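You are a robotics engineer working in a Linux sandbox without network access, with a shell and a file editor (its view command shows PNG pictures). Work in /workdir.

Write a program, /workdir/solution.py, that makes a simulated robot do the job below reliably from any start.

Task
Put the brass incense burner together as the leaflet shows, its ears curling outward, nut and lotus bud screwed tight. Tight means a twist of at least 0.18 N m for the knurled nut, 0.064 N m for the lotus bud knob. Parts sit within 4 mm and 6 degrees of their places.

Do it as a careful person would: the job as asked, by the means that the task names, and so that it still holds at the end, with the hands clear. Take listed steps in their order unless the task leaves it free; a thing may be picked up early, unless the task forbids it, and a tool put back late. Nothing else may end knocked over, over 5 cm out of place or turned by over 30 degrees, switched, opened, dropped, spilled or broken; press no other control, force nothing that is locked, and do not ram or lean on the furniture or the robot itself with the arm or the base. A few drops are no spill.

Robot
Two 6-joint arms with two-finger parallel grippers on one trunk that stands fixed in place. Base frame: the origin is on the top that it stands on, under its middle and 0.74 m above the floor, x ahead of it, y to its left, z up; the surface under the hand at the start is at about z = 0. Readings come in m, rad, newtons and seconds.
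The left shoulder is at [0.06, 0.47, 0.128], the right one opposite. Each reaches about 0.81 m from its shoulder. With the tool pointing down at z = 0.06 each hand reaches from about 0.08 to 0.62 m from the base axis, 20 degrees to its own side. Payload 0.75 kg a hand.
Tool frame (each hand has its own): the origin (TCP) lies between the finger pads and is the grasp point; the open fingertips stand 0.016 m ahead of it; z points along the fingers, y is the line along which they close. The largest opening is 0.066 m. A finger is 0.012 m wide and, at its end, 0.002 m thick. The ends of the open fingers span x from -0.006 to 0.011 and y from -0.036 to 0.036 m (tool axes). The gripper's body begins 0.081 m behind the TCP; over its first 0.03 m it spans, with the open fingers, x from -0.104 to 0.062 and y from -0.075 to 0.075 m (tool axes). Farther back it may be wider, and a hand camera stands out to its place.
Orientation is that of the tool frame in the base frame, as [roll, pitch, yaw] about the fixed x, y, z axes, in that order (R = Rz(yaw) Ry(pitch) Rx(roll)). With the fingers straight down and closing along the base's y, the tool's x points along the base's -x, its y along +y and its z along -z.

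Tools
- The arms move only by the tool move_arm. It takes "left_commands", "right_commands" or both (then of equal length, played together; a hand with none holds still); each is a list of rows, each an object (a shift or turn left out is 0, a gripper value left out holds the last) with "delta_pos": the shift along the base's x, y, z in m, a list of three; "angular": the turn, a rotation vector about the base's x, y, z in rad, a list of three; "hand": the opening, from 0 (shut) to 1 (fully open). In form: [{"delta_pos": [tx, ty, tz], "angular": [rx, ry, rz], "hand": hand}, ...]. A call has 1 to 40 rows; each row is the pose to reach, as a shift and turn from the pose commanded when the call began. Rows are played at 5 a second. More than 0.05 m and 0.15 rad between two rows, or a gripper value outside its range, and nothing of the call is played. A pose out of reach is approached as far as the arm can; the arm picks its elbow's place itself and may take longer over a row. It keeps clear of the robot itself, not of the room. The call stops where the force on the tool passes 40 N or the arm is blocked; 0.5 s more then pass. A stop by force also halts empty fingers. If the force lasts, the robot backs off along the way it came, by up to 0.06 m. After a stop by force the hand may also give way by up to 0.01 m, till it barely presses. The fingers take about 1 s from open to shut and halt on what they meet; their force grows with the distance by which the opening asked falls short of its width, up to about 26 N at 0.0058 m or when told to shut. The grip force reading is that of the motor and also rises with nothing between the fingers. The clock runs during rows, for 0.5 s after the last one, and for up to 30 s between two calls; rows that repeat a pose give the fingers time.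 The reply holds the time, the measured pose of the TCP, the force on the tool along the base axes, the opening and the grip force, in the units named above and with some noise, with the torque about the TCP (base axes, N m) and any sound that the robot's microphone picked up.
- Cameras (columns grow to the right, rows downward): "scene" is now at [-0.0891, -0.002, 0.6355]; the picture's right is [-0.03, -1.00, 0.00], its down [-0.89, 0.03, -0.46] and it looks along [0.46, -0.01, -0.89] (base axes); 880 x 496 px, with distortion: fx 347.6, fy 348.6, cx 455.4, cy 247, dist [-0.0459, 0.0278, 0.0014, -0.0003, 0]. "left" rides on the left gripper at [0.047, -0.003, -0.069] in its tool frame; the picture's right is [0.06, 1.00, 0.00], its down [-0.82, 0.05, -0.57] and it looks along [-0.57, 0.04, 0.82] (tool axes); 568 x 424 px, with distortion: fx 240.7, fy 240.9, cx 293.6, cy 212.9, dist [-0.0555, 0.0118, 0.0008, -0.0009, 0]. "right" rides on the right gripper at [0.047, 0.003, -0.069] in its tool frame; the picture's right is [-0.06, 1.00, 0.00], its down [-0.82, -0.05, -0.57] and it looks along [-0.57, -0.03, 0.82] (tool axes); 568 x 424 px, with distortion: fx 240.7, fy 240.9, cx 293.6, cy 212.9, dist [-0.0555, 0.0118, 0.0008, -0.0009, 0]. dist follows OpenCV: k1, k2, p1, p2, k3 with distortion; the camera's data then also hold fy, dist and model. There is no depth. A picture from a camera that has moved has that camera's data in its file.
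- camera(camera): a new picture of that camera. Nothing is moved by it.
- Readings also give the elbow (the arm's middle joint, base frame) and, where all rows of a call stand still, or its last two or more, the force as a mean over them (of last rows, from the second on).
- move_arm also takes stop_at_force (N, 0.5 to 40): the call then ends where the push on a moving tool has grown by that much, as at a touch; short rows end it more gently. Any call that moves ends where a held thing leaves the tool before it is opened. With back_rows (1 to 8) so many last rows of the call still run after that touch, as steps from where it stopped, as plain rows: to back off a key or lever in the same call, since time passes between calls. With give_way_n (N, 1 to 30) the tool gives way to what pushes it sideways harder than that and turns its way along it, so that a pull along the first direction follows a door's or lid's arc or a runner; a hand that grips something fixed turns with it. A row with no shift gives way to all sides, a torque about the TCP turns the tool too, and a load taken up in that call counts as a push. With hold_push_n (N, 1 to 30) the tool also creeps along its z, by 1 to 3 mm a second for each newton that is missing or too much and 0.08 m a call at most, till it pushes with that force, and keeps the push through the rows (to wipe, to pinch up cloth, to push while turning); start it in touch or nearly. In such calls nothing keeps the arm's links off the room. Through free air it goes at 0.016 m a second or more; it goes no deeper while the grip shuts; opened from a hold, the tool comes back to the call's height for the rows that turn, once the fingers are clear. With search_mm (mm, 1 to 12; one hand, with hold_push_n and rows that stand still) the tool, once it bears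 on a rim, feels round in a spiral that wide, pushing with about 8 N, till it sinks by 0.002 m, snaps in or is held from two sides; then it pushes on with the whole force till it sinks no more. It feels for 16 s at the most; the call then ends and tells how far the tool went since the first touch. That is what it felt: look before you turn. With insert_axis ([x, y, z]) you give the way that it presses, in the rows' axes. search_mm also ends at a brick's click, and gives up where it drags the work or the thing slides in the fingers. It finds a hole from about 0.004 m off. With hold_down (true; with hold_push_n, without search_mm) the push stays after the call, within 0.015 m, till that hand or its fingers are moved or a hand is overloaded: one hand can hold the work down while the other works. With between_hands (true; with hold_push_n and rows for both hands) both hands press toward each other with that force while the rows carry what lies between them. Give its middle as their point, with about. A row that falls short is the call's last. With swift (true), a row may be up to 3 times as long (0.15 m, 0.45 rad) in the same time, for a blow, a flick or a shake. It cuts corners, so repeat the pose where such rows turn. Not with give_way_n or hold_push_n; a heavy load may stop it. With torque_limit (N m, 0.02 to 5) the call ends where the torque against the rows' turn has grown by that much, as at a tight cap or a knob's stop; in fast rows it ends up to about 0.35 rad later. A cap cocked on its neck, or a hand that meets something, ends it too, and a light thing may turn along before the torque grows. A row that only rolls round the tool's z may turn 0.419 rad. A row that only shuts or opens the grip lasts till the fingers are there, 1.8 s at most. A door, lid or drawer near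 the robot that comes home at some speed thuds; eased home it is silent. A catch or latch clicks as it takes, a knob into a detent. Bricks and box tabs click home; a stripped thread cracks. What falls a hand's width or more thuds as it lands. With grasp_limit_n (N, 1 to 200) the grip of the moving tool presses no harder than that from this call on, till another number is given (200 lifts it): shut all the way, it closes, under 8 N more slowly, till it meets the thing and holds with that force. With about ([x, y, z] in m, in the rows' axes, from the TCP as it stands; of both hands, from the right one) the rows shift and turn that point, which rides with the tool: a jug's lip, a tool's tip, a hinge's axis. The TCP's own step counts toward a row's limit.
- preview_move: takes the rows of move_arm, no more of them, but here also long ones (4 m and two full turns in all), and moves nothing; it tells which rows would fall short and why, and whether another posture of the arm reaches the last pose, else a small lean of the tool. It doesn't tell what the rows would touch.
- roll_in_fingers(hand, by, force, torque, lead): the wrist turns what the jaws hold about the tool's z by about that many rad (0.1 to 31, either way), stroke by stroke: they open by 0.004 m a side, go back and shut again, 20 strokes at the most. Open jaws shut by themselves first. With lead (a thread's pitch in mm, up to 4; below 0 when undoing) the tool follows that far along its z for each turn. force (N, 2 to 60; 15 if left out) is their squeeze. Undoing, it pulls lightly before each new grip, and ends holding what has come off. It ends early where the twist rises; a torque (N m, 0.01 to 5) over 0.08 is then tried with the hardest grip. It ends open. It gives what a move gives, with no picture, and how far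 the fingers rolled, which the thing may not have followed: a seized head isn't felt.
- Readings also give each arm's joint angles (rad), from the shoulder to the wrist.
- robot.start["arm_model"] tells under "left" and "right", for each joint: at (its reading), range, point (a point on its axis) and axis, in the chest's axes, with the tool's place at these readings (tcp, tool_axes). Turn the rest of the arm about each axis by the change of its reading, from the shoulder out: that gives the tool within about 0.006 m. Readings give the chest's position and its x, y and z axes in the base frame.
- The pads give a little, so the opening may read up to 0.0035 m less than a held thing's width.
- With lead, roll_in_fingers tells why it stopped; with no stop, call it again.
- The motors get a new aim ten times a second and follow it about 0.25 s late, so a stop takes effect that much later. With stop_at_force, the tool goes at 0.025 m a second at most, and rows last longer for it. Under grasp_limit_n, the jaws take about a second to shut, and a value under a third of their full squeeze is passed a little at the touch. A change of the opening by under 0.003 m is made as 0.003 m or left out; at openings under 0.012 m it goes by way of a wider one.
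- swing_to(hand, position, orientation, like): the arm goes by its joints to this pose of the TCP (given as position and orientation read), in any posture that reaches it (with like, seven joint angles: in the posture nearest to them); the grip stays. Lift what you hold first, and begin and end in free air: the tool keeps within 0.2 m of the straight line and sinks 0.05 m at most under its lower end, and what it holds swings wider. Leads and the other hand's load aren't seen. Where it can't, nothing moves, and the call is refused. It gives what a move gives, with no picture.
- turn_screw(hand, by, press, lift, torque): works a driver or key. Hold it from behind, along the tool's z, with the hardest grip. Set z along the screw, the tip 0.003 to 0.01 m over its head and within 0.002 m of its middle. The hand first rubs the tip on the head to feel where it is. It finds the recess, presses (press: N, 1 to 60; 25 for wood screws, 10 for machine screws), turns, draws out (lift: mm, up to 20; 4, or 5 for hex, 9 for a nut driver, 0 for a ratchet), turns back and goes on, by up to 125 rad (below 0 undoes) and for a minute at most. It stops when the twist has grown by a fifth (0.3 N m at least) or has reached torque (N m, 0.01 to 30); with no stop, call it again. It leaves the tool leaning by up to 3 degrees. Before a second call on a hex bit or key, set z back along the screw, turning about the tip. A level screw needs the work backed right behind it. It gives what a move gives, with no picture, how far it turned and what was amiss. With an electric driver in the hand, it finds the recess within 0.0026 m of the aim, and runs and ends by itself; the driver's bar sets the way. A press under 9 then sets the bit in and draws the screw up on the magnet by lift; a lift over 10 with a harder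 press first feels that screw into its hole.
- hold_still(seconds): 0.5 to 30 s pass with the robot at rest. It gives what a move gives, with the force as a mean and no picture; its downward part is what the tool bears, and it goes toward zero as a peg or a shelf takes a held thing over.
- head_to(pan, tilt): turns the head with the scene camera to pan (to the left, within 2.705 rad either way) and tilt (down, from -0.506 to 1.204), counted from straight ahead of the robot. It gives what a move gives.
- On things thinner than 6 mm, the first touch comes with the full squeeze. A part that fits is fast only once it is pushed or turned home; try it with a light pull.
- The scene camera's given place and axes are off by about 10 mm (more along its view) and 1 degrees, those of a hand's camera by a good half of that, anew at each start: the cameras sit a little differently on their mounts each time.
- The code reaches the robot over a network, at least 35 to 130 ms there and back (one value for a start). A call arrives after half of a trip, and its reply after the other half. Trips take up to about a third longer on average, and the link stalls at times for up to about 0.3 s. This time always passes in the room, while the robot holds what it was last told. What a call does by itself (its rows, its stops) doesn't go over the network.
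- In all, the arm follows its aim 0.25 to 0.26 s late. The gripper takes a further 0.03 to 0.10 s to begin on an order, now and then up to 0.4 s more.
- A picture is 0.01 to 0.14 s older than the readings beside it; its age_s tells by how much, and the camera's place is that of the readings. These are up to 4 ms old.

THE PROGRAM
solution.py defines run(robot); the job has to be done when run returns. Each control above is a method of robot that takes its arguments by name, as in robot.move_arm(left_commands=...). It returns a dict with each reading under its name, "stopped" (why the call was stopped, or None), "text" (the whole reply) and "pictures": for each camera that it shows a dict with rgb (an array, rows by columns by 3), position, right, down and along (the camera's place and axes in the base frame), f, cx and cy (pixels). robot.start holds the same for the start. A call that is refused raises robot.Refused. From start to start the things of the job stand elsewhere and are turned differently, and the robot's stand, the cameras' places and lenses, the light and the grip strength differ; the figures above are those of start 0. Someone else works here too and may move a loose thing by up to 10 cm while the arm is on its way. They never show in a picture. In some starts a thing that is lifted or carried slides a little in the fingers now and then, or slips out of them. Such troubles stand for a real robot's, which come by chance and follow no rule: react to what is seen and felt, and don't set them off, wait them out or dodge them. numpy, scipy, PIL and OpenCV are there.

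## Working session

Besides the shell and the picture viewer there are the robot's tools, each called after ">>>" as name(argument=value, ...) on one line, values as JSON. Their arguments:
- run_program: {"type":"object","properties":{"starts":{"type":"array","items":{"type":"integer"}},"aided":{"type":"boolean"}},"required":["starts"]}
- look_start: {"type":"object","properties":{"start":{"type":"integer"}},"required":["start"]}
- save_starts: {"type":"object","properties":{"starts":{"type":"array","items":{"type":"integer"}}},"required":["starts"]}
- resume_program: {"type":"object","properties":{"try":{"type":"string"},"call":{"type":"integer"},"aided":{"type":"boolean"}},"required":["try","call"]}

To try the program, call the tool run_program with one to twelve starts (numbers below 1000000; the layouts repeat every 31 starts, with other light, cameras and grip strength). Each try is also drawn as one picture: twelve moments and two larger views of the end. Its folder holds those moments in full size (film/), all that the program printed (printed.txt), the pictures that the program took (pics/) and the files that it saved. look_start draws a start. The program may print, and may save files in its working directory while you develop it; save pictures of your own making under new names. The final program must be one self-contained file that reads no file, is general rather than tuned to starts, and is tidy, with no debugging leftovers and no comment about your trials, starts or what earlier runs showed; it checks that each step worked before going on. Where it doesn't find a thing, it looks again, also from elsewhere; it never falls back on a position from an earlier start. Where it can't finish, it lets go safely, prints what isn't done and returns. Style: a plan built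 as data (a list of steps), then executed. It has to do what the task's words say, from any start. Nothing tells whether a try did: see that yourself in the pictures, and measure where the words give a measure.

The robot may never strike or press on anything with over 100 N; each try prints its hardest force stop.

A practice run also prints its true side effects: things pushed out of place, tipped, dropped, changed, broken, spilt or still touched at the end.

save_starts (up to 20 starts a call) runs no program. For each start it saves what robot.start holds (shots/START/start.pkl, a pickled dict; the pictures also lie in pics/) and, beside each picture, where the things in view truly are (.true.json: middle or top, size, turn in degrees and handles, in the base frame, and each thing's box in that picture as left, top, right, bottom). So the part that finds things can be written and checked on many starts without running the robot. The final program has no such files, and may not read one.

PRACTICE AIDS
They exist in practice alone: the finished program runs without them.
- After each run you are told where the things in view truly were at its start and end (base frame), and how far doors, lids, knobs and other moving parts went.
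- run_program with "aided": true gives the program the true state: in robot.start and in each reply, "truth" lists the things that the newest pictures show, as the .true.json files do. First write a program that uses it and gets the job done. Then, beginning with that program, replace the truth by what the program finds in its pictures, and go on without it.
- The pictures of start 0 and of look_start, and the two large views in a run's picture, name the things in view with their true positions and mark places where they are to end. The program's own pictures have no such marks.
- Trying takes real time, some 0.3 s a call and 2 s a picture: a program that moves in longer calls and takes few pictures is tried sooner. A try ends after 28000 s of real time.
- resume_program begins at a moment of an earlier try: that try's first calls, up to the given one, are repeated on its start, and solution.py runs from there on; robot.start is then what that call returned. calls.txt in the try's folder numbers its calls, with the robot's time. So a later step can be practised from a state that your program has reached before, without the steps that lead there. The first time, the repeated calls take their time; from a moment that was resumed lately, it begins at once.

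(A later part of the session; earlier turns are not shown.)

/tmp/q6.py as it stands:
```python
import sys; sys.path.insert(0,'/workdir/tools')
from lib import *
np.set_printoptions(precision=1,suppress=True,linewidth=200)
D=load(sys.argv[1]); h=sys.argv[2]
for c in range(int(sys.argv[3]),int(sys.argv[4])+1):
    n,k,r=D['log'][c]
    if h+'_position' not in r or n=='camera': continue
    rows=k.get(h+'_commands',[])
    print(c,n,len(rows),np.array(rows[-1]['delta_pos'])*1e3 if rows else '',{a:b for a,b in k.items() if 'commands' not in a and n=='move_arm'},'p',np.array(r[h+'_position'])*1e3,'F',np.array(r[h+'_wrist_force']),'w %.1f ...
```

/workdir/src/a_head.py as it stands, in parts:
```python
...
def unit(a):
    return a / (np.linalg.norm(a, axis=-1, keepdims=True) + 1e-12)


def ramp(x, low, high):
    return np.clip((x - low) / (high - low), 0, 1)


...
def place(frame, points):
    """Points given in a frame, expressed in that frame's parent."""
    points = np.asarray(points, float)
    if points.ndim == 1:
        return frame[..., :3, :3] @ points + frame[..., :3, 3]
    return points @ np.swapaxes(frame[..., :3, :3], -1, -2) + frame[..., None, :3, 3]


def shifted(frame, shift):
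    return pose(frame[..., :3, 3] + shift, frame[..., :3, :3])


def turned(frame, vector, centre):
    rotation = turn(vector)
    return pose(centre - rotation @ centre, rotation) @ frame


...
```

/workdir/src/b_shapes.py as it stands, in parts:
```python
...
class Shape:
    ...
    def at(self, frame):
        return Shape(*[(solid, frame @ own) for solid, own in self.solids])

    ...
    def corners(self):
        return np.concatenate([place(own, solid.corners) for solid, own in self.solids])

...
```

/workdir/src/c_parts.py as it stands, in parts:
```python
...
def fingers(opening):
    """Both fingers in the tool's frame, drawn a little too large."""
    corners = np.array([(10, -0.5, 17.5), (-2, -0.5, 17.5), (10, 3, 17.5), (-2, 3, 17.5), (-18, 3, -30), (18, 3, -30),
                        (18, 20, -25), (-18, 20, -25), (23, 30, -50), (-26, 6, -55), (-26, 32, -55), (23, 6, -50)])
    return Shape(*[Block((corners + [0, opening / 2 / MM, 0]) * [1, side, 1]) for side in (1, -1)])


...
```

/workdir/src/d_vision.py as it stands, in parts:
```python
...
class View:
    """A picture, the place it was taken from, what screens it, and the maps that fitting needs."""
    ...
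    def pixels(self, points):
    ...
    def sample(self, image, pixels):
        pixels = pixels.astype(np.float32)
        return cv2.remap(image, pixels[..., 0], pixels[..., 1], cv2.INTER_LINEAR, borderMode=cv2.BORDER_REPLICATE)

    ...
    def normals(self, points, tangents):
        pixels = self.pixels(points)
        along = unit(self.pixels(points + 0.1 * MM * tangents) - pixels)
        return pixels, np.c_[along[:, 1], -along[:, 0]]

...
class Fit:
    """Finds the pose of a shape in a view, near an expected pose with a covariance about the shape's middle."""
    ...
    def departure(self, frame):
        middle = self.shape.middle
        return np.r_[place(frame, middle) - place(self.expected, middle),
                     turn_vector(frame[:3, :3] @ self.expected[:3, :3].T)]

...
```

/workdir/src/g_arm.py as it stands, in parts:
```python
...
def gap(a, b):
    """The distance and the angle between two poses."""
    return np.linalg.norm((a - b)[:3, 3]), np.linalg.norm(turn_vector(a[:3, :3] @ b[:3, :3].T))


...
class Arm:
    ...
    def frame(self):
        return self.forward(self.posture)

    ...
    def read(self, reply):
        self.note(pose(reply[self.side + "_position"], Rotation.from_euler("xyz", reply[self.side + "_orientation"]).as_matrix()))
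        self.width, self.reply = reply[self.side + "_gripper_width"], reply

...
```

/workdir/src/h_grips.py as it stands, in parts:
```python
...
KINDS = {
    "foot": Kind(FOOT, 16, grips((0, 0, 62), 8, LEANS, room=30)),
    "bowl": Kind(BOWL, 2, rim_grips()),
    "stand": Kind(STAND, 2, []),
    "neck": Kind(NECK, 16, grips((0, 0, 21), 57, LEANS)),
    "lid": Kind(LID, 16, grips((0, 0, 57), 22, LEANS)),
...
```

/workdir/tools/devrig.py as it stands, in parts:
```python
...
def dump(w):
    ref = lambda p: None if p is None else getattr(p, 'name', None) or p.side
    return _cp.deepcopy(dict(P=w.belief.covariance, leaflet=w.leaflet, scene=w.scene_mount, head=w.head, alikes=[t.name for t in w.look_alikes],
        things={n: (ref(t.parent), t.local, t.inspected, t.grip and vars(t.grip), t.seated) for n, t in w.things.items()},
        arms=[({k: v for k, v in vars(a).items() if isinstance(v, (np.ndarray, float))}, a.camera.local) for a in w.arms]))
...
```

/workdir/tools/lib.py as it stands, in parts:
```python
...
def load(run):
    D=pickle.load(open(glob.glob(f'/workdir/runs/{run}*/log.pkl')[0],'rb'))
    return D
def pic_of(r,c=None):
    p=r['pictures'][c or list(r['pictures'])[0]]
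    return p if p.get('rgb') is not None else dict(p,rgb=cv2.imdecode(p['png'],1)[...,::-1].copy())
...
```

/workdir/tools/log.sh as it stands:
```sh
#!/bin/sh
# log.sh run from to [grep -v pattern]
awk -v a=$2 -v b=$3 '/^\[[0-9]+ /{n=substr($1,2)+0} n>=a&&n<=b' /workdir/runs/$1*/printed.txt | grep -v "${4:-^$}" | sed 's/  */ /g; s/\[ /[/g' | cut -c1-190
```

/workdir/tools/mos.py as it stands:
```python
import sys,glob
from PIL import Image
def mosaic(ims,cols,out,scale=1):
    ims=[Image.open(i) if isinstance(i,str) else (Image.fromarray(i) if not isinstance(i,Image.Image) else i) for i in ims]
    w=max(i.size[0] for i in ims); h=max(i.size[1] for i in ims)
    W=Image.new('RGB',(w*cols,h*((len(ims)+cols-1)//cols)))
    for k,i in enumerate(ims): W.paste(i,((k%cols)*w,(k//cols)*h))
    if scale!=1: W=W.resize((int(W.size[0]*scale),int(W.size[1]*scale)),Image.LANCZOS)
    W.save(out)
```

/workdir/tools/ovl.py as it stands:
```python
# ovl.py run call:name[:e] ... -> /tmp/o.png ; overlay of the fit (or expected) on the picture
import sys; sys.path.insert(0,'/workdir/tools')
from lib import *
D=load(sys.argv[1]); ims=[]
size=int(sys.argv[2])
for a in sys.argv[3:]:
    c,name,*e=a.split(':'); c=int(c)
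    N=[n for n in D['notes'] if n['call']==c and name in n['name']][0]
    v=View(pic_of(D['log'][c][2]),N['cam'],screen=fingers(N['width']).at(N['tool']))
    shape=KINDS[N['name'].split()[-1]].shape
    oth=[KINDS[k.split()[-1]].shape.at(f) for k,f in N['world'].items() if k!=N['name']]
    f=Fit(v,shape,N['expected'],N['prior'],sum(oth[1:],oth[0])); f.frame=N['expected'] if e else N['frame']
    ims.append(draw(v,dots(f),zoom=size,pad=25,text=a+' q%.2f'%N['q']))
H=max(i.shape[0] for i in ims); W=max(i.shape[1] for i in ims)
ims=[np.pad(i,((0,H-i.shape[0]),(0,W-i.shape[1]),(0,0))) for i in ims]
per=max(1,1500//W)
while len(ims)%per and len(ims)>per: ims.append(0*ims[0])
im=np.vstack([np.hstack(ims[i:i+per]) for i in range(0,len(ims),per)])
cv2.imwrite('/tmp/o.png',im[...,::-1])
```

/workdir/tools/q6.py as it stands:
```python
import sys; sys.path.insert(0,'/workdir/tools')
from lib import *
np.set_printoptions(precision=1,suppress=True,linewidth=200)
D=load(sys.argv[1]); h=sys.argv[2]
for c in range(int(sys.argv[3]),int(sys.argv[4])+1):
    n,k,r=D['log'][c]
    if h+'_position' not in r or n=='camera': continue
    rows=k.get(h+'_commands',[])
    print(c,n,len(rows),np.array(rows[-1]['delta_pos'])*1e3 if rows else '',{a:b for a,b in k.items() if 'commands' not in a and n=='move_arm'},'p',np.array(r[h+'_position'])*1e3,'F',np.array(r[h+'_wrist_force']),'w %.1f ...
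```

View /tmp/o.png

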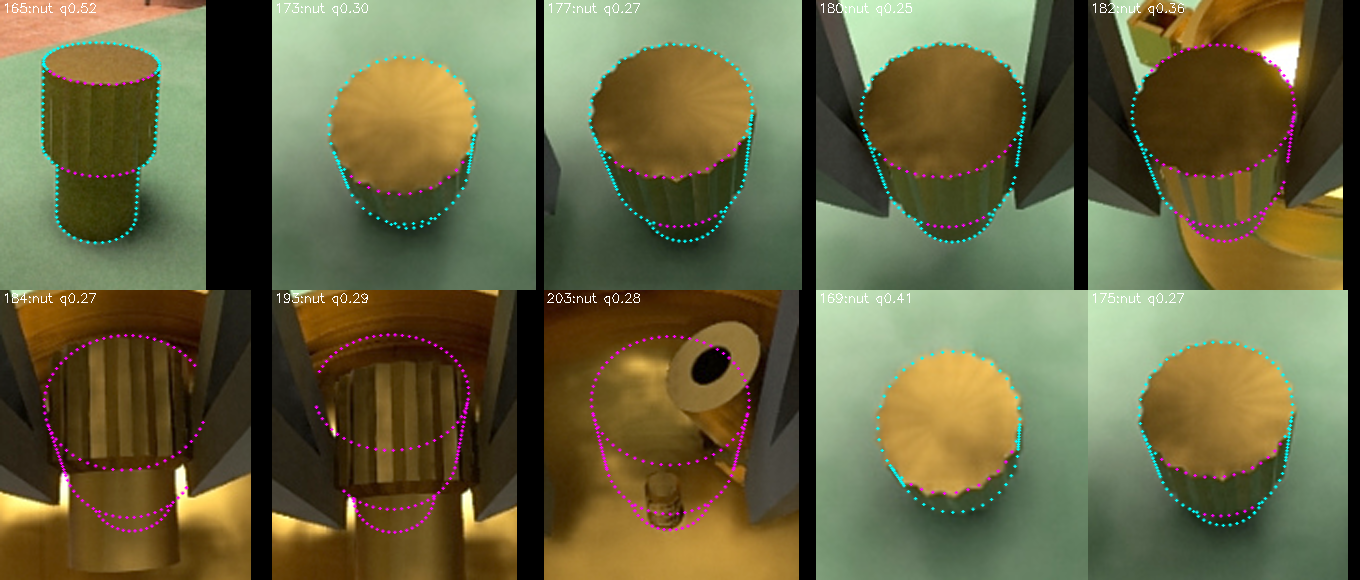

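```bash
cd /workdir/tools; OMP_NUM_THREADS=1 python ovl.py 021_start6 370 226:ear 230:ear 237:ear 245:ear 252:ear 261:ear 237:bowl 274:ear; cd ..; tools/log.sh 021_start6 213 275 "err \[" | cut -c1-120; python tools/q6.py 021_start6 left 233 243 | cut -c1-170
```

```text
[214 337s] == mark put_on first ear
[215 337s] TAKE first ear left pitch 30 cost 4.9 final
[218 348s] fit l stand q 0.46 n 144 s 2 [5.3 -1.2 -0.8] [-0.4 0.2 2. ]
[218 348s] fit l first ear q 0.57 n 128 s 1 [0.2 0.1 0.5] [0.4 0.7 0.3]
[220 349s] fit l first ear q 0.56 n 208 s 4 [1.6 -2. 0.8] [0.9 0.6 0. ]
[222 351s] fit l first ear q 0.45 n 150 s 1 [0.8 -1.3 0.6] [0.8 0.3 -0.2]
[224 352s] fit l first ear q 0.00 n 0 s 0 [0. 0. 0.] [0. 0. 0.]
[225 354s] gripped width 7.2 off [-0.5 -0.5 -0.6]
[227 356s] fit l first ear q 0.41 n 217 s 0 [-0.3 0.3 -0.2] [-0.7 -0.2 1. ]
[227 356s] == mark in first ear
[227 356s] FIT IN first ear
[230 371s] fit l first ear q 0.50 n 192 s 27 [-0.2 -1.2 -1.1] [5.9 -0.8 0.3]
[230 371s] fit l bowl q 0.70 n 284 s 1 [0.1 -0.5 -0.2] [-0.1 -0. -0.8]
[232 373s] fit l first ear q 0.52 n 206 s 1 [-0.2 -0.1 -0.1] [0.7 0.2 -0.8]
[232 373s] fit l bowl q 0.76 n 200 s 1 [-0.6 -0.7 1.1] [-0.1 0.3 -0.3]
[237 378s] fit l first ear q 0.62 n 263 s 0 [-0.1 -0.2 -0. ] [0.2 0.1 -0.1]
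[237 378s] fit l bowl q 0.73 n 237 s 4 [0.1 1.3 0.1] [-0. -0.1 -0.1]
[240 382s] lower from 25.6 to -6.0: at 18.3 side [0.1 -0.7] F [0.2 1. 10. ]
[245 386s] fit l first ear q 0.60 n 262 s 48 [0.3 -0.1 -2.2] [2.6 0.2 0.6]
[245 386s] fit l bowl q 0.73 n 230 s 0 [-0.1 0.1 0.2] [0. 0.2 -0.2]
[249 392s] lower from 25.6 to -6.0: at 17.4 side [-0.3 -0.4] F [5.6 -17.8 1.1]
[252 394s] fit l first ear q 0.44 n 182 s 99 [0.2 0.7 -3.9] [0.8 -2. 0.1]
[252 394s] fit l bowl q 0.74 n 217 s 0 [-0.1 0.1 0.2] [-0.2 -0.2 0.1]
[259 405s] lower from 25.6 to -6.0: at 6.8 side [-1. -3.5] F [3.3 -6.1 13.6]
[261 406s] fit l first ear q 0.42 n 184 s 178 [0.9 1.5 -5.3] [5.7 -3.3 1.4]
[261 406s] fit l bowl q 0.72 n 192 s 0 [0.1 0.2 0.1] [-0.1 -0.1 0.2]
[270 418s] lower from 25.6 to -6.0: at 2.2 side [-1.6 -2. ] F [-1.4 4. 7.2]
[275 424s] fit l bowl q 0.78 n 164 s 0 [-0.5 -0.4 -0.1] [0. 0.2 0.3]
[275 424s] fit l first ear q 0.34 n 133 s 17 [-0.1 -2.3 1.8] [1.3 -1.5 1.1]
[275 424s] == mark put_on second ear
233 move_arm 2 [-1.3  1.7  7.3] {} p [ 171.  -152.5  141.6] F [  6.  -18.9   1.6] w 7.2 q [1.28, 0.71, 0.89, 0.42, 1.09, -0.76] 
234 move_arm 2 [0.3 0.3 3.1] {} p [ 171.2 -152.3  140.9] F [  6.7 -20.9   0.7] w 7.2 q [1.28, 0.71, 0.9, 0.42, 1.08, -0.76] 
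235 move_arm 2 [-0.4 -1.8 11.1] {} p [ 169.6 -153.7  145.3] F [ 0.3 -0.2 -6.7] w 7.2 q [1.28, 0.7, 0.89, 0.41, 1.08, -0.76] 
236 move_arm 2 [ 2.7  2.  -8.1] {} p [ 170.  -152.7  141.7] F [  6.4 -22.4   1.3] w 7.2 q [1.28, 0.7, 0.92, 0.42, 1.06, -0.77] 
238 move_arm 2 [  1.   -2.3 -20.5] {} p [ 171.  -152.3  145.6] F [-5.6 16.5 -3.7] w 7.2 q [1.28, 0.7, 0.9, 0.41, 1.08, -0.77] 
239 move_arm 4 [ -0.7   1.1 -13.8] {} p [ 172.  -151.9  139.9] F [-2.9 12.9  4.6] w 7.2 q [1.28, 0.7, 0.92, 0.42, 1.06, -0.77] 
240 move_arm 5 [-2.7 -0.6 -7. ] {} p [ 170.7 -153.   137.4] F [ 0.2  1.  10. ] w 7.2 q [1.28, 0.7, 0.93, 0.43, 1.04, -0.78] 
241 move_arm 2 [ 0.4 -1.  20. ] {} p [ 169.9 -152.6  143.5] F [-5.3 18.7 -4.2] w 7.2 q [1.28, 0.71, 0.9, 0.42, 1.08, -0.76] 
242 move_arm 2 [ 2.4  3.5 22.9] {} p [ 170.5 -151.7  142.3] F [  6.6 -23.5   1.1] w 7.2 q [1.28, 0.7, 0.91, 0.41, 1.07, -0.76] 
243 move_arm 2 [  0.4  -3.  -21. ] {} p [ 170.6 -152.6  146.2] F [-6.8 19.7 -4.3] w 7.2 q [1.28, 0.7, 0.9, 0.42, 1.08, -0.76] Traceback (most recent call last):
  File "/workdir/tools/ovl.py", line 8, in <module>
    N=[n for n in D['notes'] if n['call']==c and name in n['name']][0]
      ~~~~~~~~~~~~~~~~~~~~~~~~~~~~~~~~~~~~~~~~~~~~~~~~~~~~~~~~~~~~~^^^
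IndexError: list index out of range
```

View /tmp/o.png

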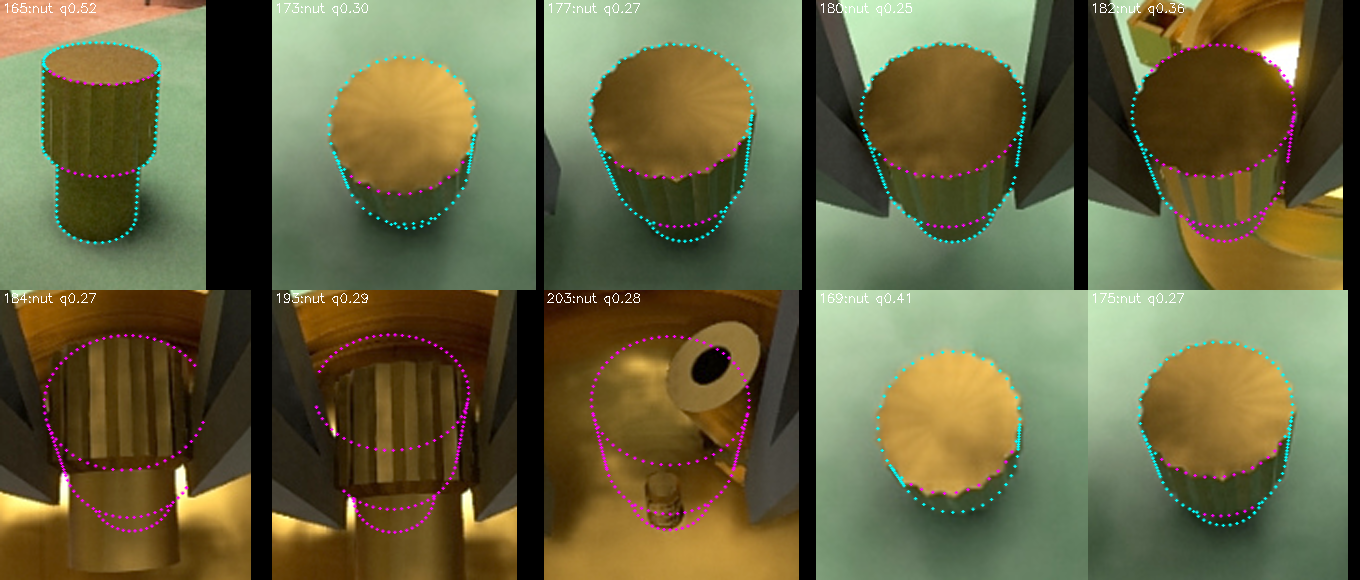

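```bash
cd /workdir/tools; OMP_NUM_THREADS=1 python ovl.py 021_start6 370 227:ear 230:ear 237:ear 245:ear 252:ear 261:ear 237:bowl 275:ear
```

```text
(no output)
```

View /tmp/o.png

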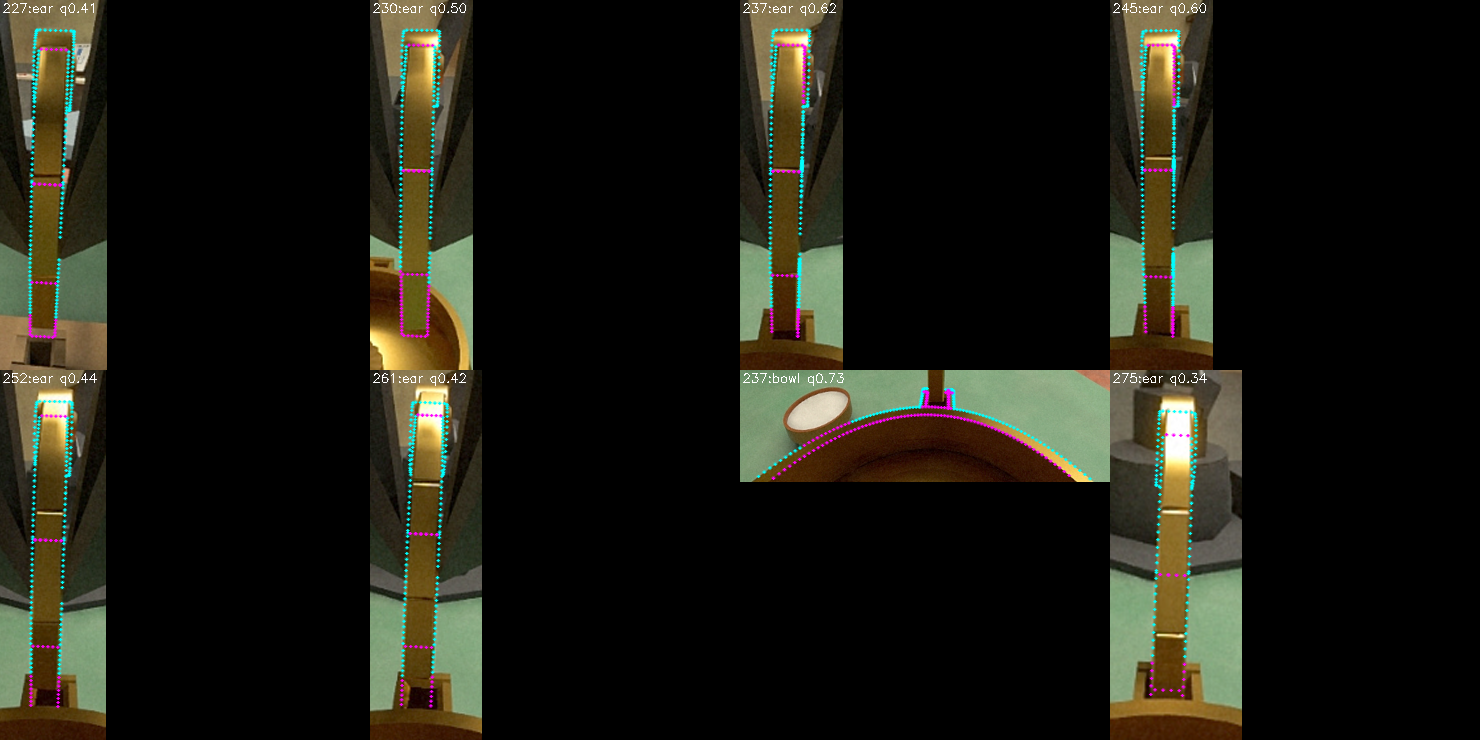

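```bash
cd /workdir; cat tools/plansim.py | head -70; cat > /tmp/lay.py <<'E'
import json,glob,numpy as np
for s in range(31):
    T={}
    for f in glob.glob(f'/workdir/shots/{s}/pics/*scene*.true.json')+glob.glob(f'/workdir/shots/{s}/pics/*.true.json'):
        d=json.load(open(f)); d=d if isinstance(d,list) else d.get('things',d)
        for o in d: T.setdefault(o['name'].split()[-1],o)
    r=lambda n,sg:np.hypot(T[n]['centre'][0]-.06,T[n]['centre'][1]-sg*.47) if n in T else -1
    sg=np.sign(T['stand']['centre'][1]) if 'stand' in T else 1
    print(s,'foot',T['foot']['centre'][:2],'| ear-side arm to foot %.2f other %.2f'%(r('foot',sg),r('foot',-sg)),'| stand %.2f other %.2f'%(r('stand',sg),r('stand',-sg)))
E
python /tmp/lay.py
```

```text
import sys; sys.path.insert(0,'/workdir/tools')
from lib import *
class R:
    def __init__(s,st): s.start=st
    def camera(s,camera): return dict(pictures=s.start['pictures'])
def desc(m):
    T=m.start@m.grip.frame; E=m.end@m.grip.frame
    return '%s%+.0f'%(m.arm.side[0],np.degrees(np.arcsin(-T[2,0])))
for s in eval(sys.argv[1]):
    st=pickle.load(open(f'/workdir/shots/{s}/start.pkl','rb')); w=Work(R(st)); t=time.time()
    w.viewpoints=lambda:[w.scene_view()]
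    T=json.load(open(f'/workdir/shots/{s}/pics/000_scene.true.json'))['things']
    P={o['name'].split()[-1].replace('knob','bud'):o for o in T}
    w.find([w.things[n] for n in LARGE_TO_SMALL])
    for n in LARGE_TO_SMALL: w.things[n].lay(true_pose(P[n]),1,1)
    out=[]
    for act,step in PLAN:
        th=w.things[step.part]; hops=[]
        try:
            if step.part=='foot':
                sites,costs=w.sites(); hops.append('site %.1f->%.1f %s'%(costs[0],costs.min(),(sites[costs.argmin()]-sites[0])[:2,3]))
                if costs.argmin()==0: out.append(hops[0]); continue
                goals=lambda:(sites[1:],costs[1:]); manner={}
            elif not step.support:
                if np.linalg.norm((th.middle - w.things["foot"].middle)[:2]) > ELBOW_ROOM - 0.02: continue
                goals=lambda:w.waiting_places(th); manner={}; hops.append('*')
            else: goals=lambda:w.seats(step); manner=dict(lift=step.lift,on_burner=True,upright=bool(step.torque))
            for k in range(5):
                m=w.planner(th).choose(*goals(),**manner); hops.append(desc(m)+('(%.0f)'%m.cost if k==0 else ''))
                if m.final: break
                th.lay(m.end,1,1)
            if step.support: sp=w.things[step.support]; th.put(sp,inverse(sp.frame)@m.end,spread(1,1))
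            else: th.lay(m.end,1,1)
        except Trouble as e:
            hops.append('FAIL')
            if step.support: sp=w.things[step.support]; th.put(sp,step.seats[-1 if 'sec' in step.part else 0],spread(1,1))
        out.append(step.part.split()[-1]+':'+','.join(hops))
    print(s,' '.join(out),'%.0fs'%(time.time()-t),flush=True)
0 foot [0.181, -0.047] | ear-side arm to foot 0.53 other 0.44 | stand 0.19 other 0.82
1 foot [0.229, 0.051] | ear-side arm to foot 0.55 other 0.45 | stand 0.32 other 0.88
2 foot [0.213, 0.104] | ear-side arm to foot 0.59 other 0.40 | stand 0.29 other 0.79
3 foot [0.289, -0.048] | ear-side arm to foot 0.57 other 0.48 | stand 0.37 other 0.72
4 foot [0.156, -0.043] | ear-side arm to foot 0.52 other 0.44 | stand 0.18 other 0.84
5 foot [0.275, -0.044] | ear-side arm to foot 0.56 other 0.48 | stand 0.21 other 0.74
6 foot [0.184, -0.092] | ear-side arm to foot 0.58 other 0.40 | stand 0.28 other 0.88
7 foot [0.269, -0.076] | ear-side arm to foot 0.58 other 0.45 | stand 0.22 other 0.83
8 foot [0.411, -0.142] | ear-side arm to foot 0.71 other 0.48 | stand 0.31 other 0.72
9 foot [0.241, 0.045] | ear-side arm to foot 0.55 other 0.46 | stand 0.17 other 0.82
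10 foot [0.237, -0.05] | ear-side arm to foot 0.55 other 0.46 | stand 0.20 other 0.92
11 foot [0.384, -0.054] | ear-side arm to foot 0.62 other 0.53 | stand 0.28 other 0.68
12 foot [0.194, 0.054] | ear-side arm to foot 0.54 other 0.44 | stand 0.18 other 0.84
13 foot [0.281, -0.042] | ear-side arm to foot 0.56 other 0.48 | stand 0.30 other 0.73
14 foot [0.128, 0.046] | ear-side arm to foot 0.52 other 0.43 | stand 0.24 other 0.91
15 foot [0.219, 0.116] | ear-side arm to foot 0.39 other 0.61 | stand 0.27 other 0.91
16 foot [0.262, 0.074] | ear-side arm to foot 0.58 other 0.44 | stand 0.24 other 0.84
17 foot [0.321, 0.061] | ear-side arm to foot 0.49 other 0.59 | stand 0.28 other 0.93
18 foot [0.25, 0.107] | ear-side arm to foot 0.41 other 0.61 | stand 0.23 other 0.98
19 foot [0.272, 0.042] | ear-side arm to foot 0.48 other 0.55 | stand 0.16 other 0.85
20 foot [0.145, 0.008] | ear-side arm to foot 0.47 other 0.49 | stand 0.27 other 0.86
21 foot [0.147, 0.104] | ear-side arm to foot 0.58 other 0.38 | stand 0.22 other 0.85
22 foot [0.273, -0.109] | ear-side arm to foot 0.62 other 0.42 | stand 0.22 other 0.81
23 foot [0.282, 0.13] | ear-side arm to foot 0.64 other 0.41 | stand 0.21 other 0.84
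24 foot [0.204, 0.022] | ear-side arm to foot 0.47 other 0.51 | stand 0.15 other 0.94
25 foot [0.152, -0.016] | ear-side arm to foot 0.49 other 0.46 | stand 0.18 other 0.85
26 foot [0.243, 0.058] | ear-side arm to foot 0.56 other 0.45 | stand 0.25 other 0.79
27 foot [0.2, -0.065] | ear-side arm to foot 0.55 other 0.43 | stand 0.23 other 0.82
28 foot [0.304, -0.071] | ear-side arm to foot 0.59 other 0.47 | stand 0.21 other 0.87
29 foot [0.157, -0.054] | ear-side arm to foot 0.53 other 0.43 | stand 0.16 other 0.92
30 foot [0.136, -0.227] | ear-side arm to foot 0.25 other 0.70 | stand 0.37 other 0.79
```

```bash
cd /workdir/tools; grep -h "felt" ../runs/021*/printed.txt | sed 's/  */ /g' | cut -c1-100; cat > qtest.py <<'E'
import sys; sys.path.insert(0,'/workdir/tools')
from lib import *
import collections,os
rng=np.random.default_rng(0)
if not os.path.exists('/tmp/qset.pkl'):
    S=[]
    for run in '020_start1 020_start3 020_start4 021_start1 021_start6 021_start7 021_start2'.split():
        D=load(run); by=collections.defaultdict(list)
        for N in D['notes']:
            if N['q']>.24 and N['n']>25 and N['s']<15 and not (run=='021_start2' and N['call']>183) and not(run=='021_start6' and 240<N['call']<276) and not (run=='021_start1' and 278<N['call']<320) and not (run=='020_start1' and N['call']>415):
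                by[N['name'].split()[-1],N['held']].append(N)
        for k,v in by.items():
            for i in rng.permutation(len(v))[:4 if k[0] in('nut','bud','ear') else 1]: S.append((run,v[i],D['log'][v[i]['call']][2]['pictures']))
    pickle.dump(S,open('/tmp/qset.pkl','wb'))
S=pickle.load(open('/tmp/qset.pkl','rb'))
if len(sys.argv)>1: exec(open(sys.argv[1]).read())
R=collections.defaultdict(list); t=time.time()
for run,N,p in S:
    name=N['name']; k=name.split()[-1]; sh=KINDS[k].shape
    v=View(pic_of(dict(pictures=p)),N['cam'],screen=fingers(N['width']).at(N['tool']))
    oth=[KINDS[n.split()[-1]].shape.at(f) for n,f in N['world'].items() if n!=name and np.linalg.norm((f-N['expected'])[:2,3])<.13]; oth=sum(oth[1:],oth[0]) if oth else None
    f=Fit(v,sh,N['expected'],N['prior'],oth).run(); m=place(N['expected'],sh.middle)
    if N['held']: wrong=turned(N['expected'],N['tool'][:3,1]*rng.choice([-1,1])*.8,place(N['tool'],[0,0,.008]))
    else: wrong=shifted(N['expected'],v.frame[:3,0]*rng.choice([-1,1])*np.ptp(sh.corners[:,0])*.9)
    g=Fit(v,sh,wrong,N['prior'],oth).run()
    same=np.linalg.norm(place(g.frame,sh.middle)-m)<.004 and gap(g.frame,f.frame)[1]<.3
    R[k,N['held']].append((f.quality,np.nan if same or g.count<26 else g.quality,np.linalg.norm(np.cross(unit(m-v.eye),f.departure(f.frame)[:3]))*1e3,abs(unit(m-v.eye)@f.departure(f.frame)[:3])*1e3))
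for k in sorted(R):
    a=np.array(R[k]); print('%-14s n%3d pos'%(k[0]+(' held' if k[1] else ''),len(a)),np.percentile(a[:,0],[0,20,50]),'neg',np.nanpercentile(a[:,1],[50,80,100]),'lat %.2f depth %.2f'%tuple(np.median(a[:,2:],0)))
print(time.time()-t)
E
cat > /tmp/v1.py <<'E'
def ne(self, pixels, normals, outer, reach):
    steps = np.arange(-reach - 2.5, reach + 2.51, 0.5)
    lines = pixels[:, None] + steps[:, None] * normals[:, None]
    aside = np.c_[-normals[:, 1], normals[:, 0]][:, None]
    left, mid, right = (self.sample(self.image, lines + k * aside) for k in (-1.5, 0, 1.5))
    colour = (left + mid + right) / 3
    material = self.sample(self.material, lines)
    inner, beyond = material[:, 1:-9], material[:, 9:-1]
    level = np.maximum(colour[:, 5:-3], colour[:, 3:-5]).mean(1, keepdims=True) + 25
    steep = np.linalg.norm((colour[:, 5:-3] - colour[:, 3:-5]) / level, axis=2)
    askew = np.linalg.norm((left - right)[:, 4:-4] / level, axis=2)[:, 1:-1] / 3
    before, here, after, steps = steep[:, :-2], steep[:, 1:-1], steep[:, 2:], steps[5:-5]
    sure = np.where(outer[:, None], (0.4 + 0.6 * inner) * (1 - 0.7 * beyond), 0.4 + 0.6 * np.maximum(inner, beyond))
    sure = sure * (here >= after) * (here > before) * ramp(here, 0.015, 0.09) * ramp(askew / (here + 1e-6), 0.6, 0.25)
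    merit = sure * (1 + np.minimum(here, 0.3)) * np.exp(-0.5 * (steps / (0.6 * reach)) ** 2)
    best = np.arange(len(pixels)), merit.argmax(1)
    fraction = (before[best] - after[best]) / np.minimum(before[best] - 2 * here[best] + after[best], -1e-9)
    return steps[best[1]] + 0.25 * np.clip(fraction, -1, 1), sure[best]
View.nearest_edges=ne
E
export OMP_NUM_THREADS=1; python qtest.py > /tmp/a.txt; python qtest.py /tmp/v1.py > /tmp/b.txt; paste /tmp/a.txt /tmp/b.txt | sed 's/  */ /g'
```

```text
[164 266s] felt err [-0.7 0.6 0.5] tilt 2 | err [ 0.4 0.5 -0. ] tilt 0
[463 675s] felt err [-0.3 0.3 0.2] tilt 0 | err [ 0.3 -0.1 1. ] tilt 0
[189 300s] felt err [ 3. 3.5 -5.1] tilt 67 | err [3.4 0.9 0. ] tilt 0
[190 291s] felt err [ 0.2 -0.9 -5.3] tilt 76 | err [ 3. 2.2 -0. ] tilt 0
[133 201s] felt err [ 0.7 -1.9 -0.1] tilt 3 | err [ 1.1 -1.1 0. ] tilt 0
[451 660s] felt err [ 0.8 -2. 1.1] tilt 0 | err [ 0.2 -0.7 0.9] tilt 0
[165 262s] felt err [ 3.1 3.1 -0.5] tilt 0 | err [ 3.8 2.3 -0. ] tilt 0
[624 925s] felt err [ 3.6 2.2 -0.2] tilt 9 | err [ 2.5 2.3 -0.1] tilt 0
bowl n 7 pos [0.52 0.58 0.63] neg [0.02 0.05 0.05] lat 1.18 depth 0.18	bowl n 7 pos [0.57 0.59 0.64] neg [0.01 0.01 0.05] lat 1.16 depth 0.15
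bowl held n 7 pos [0.47 0.53 0.6 ] neg [0.15 0.16 0.17] lat 0.19 depth 0.08	bowl held n 7 pos [0.51 0.54 0.6 ] neg [0.1 0.12 0.13] lat 0.19 depth 0.09
bud n 28 pos [0.31 0.38 0.44] neg [0.06 0.15 0.45] lat 0.42 depth 1.44	bud n 28 pos [0.39 0.43 0.48] neg [0.04 0.11 0.51] lat 0.44 depth 1.08
bud held n 24 pos [0.27 0.38 0.45] neg [0.25 0.34 0.48] lat 0.54 depth 1.88	bud held n 24 pos [0.3 0.4 0.45] neg [0.19 0.22 0.25] lat 0.52 depth 1.75
cup n 6 pos [0.47 0.49 0.53] neg [0.03 0.03 0.04] lat 0.17 depth 0.38	cup n 6 pos [0.67 0.68 0.72] neg [0.04 0.04 0.06] lat 0.17 depth 0.35
cup held n 6 pos [0.54 0.58 0.61] neg [0.26 0.31 0.43] lat 0.06 depth 0.15	cup held n 6 pos [0.69 0.7 0.73] neg [0.21 0.33 0.37] lat 0.07 depth 0.17
ear n 24 pos [0.41 0.49 0.56] neg [0. 0. 0.23] lat 0.84 depth 0.90	ear n 24 pos [0.4 0.51 0.56] neg [0.05 0.07 0.3 ] lat 0.69 depth 1.09
ear held n 24 pos [0.28 0.44 0.47] neg [0.3 0.33 0.42] lat 0.32 depth 0.40	ear held n 24 pos [0.27 0.43 0.47] neg [0.26 0.32 0.44] lat 0.26 depth 0.39
foot n 7 pos [0.61 0.65 0.73] neg [0.02 0.03 0.03] lat 2.23 depth 1.65	foot n 7 pos [0.62 0.66 0.72] neg [0.02 0.02 0.05] lat 2.23 depth 1.63
foot held n 1 pos [0.74 0.74 0.74] neg [0.2 0.2 0.2] lat 0.29 depth 1.26	foot held n 1 pos [0.75 0.75 0.75] neg [0.15 0.15 0.15] lat 0.28 depth 1.27
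lid n 6 pos [0.54 0.57 0.58] neg [0.06 0.07 0.07] lat 1.07 depth 1.14	lid n 6 pos [0.56 0.57 0.58] neg [0.02 0.03 0.03] lat 1.05 depth 1.03
lid held n 6 pos [0.43 0.45 0.47] neg [0.17 0.19 0.21] lat 0.14 depth 0.54	lid held n 6 pos [0.43 0.46 0.47] neg [0.13 0.16 0.16] lat 0.16 depth 0.55
neck n 6 pos [0.57 0.58 0.64] neg [0. 0.01 0.02] lat 0.29 depth 0.40	neck n 6 pos [0.54 0.58 0.66] neg [0. 0.01 0.04] lat 0.31 depth 0.40
neck held n 6 pos [0.6 0.6 0.63] neg [0.21 0.22 0.24] lat 0.09 depth 0.10	neck held n 6 pos [0.58 0.59 0.65] neg [0.15 0.23 0.24] lat 0.09 depth 0.10
nut n 28 pos [0.28 0.42 0.46] neg [0.13 0.25 0.5 ] lat 0.46 depth 0.48	nut n 28 pos [0.33 0.39 0.42] neg [0.08 0.19 0.39] lat 0.41 depth 0.60
nut held n 28 pos [0.24 0.31 0.37] neg [0.22 0.33 0.45] lat 0.25 depth 0.38	nut held n 28 pos [0.23 0.28 0.33] neg [0.18 0.23 0.43] lat 0.28 depth 0.46
stand n 7 pos [0.3 0.35 0.4 ] neg [0. 0. 0.03] lat 7.10 depth 1.04	stand n 7 pos [0.38 0.46 0.52] neg [0. 0.01 0.01] lat 7.15 depth 1.04
stem n 7 pos [0.42 0.43 0.45] neg [0.03 0.04 0.05] lat 0.30 depth 0.55	stem n 7 pos [0.44 0.45 0.48] neg [0.03 0.04 0.48] lat 0.35 depth 0.52
stem held n 7 pos [0.43 0.45 0.48] neg [0.21 0.23 0.28] lat 0.23 depth 0.17	stem held n 7 pos [0.42 0.43 0.49] neg [0.15 0.19 0.23] lat 0.26 depth 0.30
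75.84618616104126	79.61875414848328
```

```bash
cd /workdir; wc -l src/*
```

```text
   89 src/a_head.py
  137 src/b_shapes.py
   65 src/c_parts.py
  241 src/d_vision.py
  122 src/e_survey.py
   78 src/f_belief.py
  193 src/g_arm.py
  101 src/h_grips.py
  197 src/i_plan.py
  256 src/j_world.py
  404 src/k_work.py
   41 src/l_main.py
 1924 total
```

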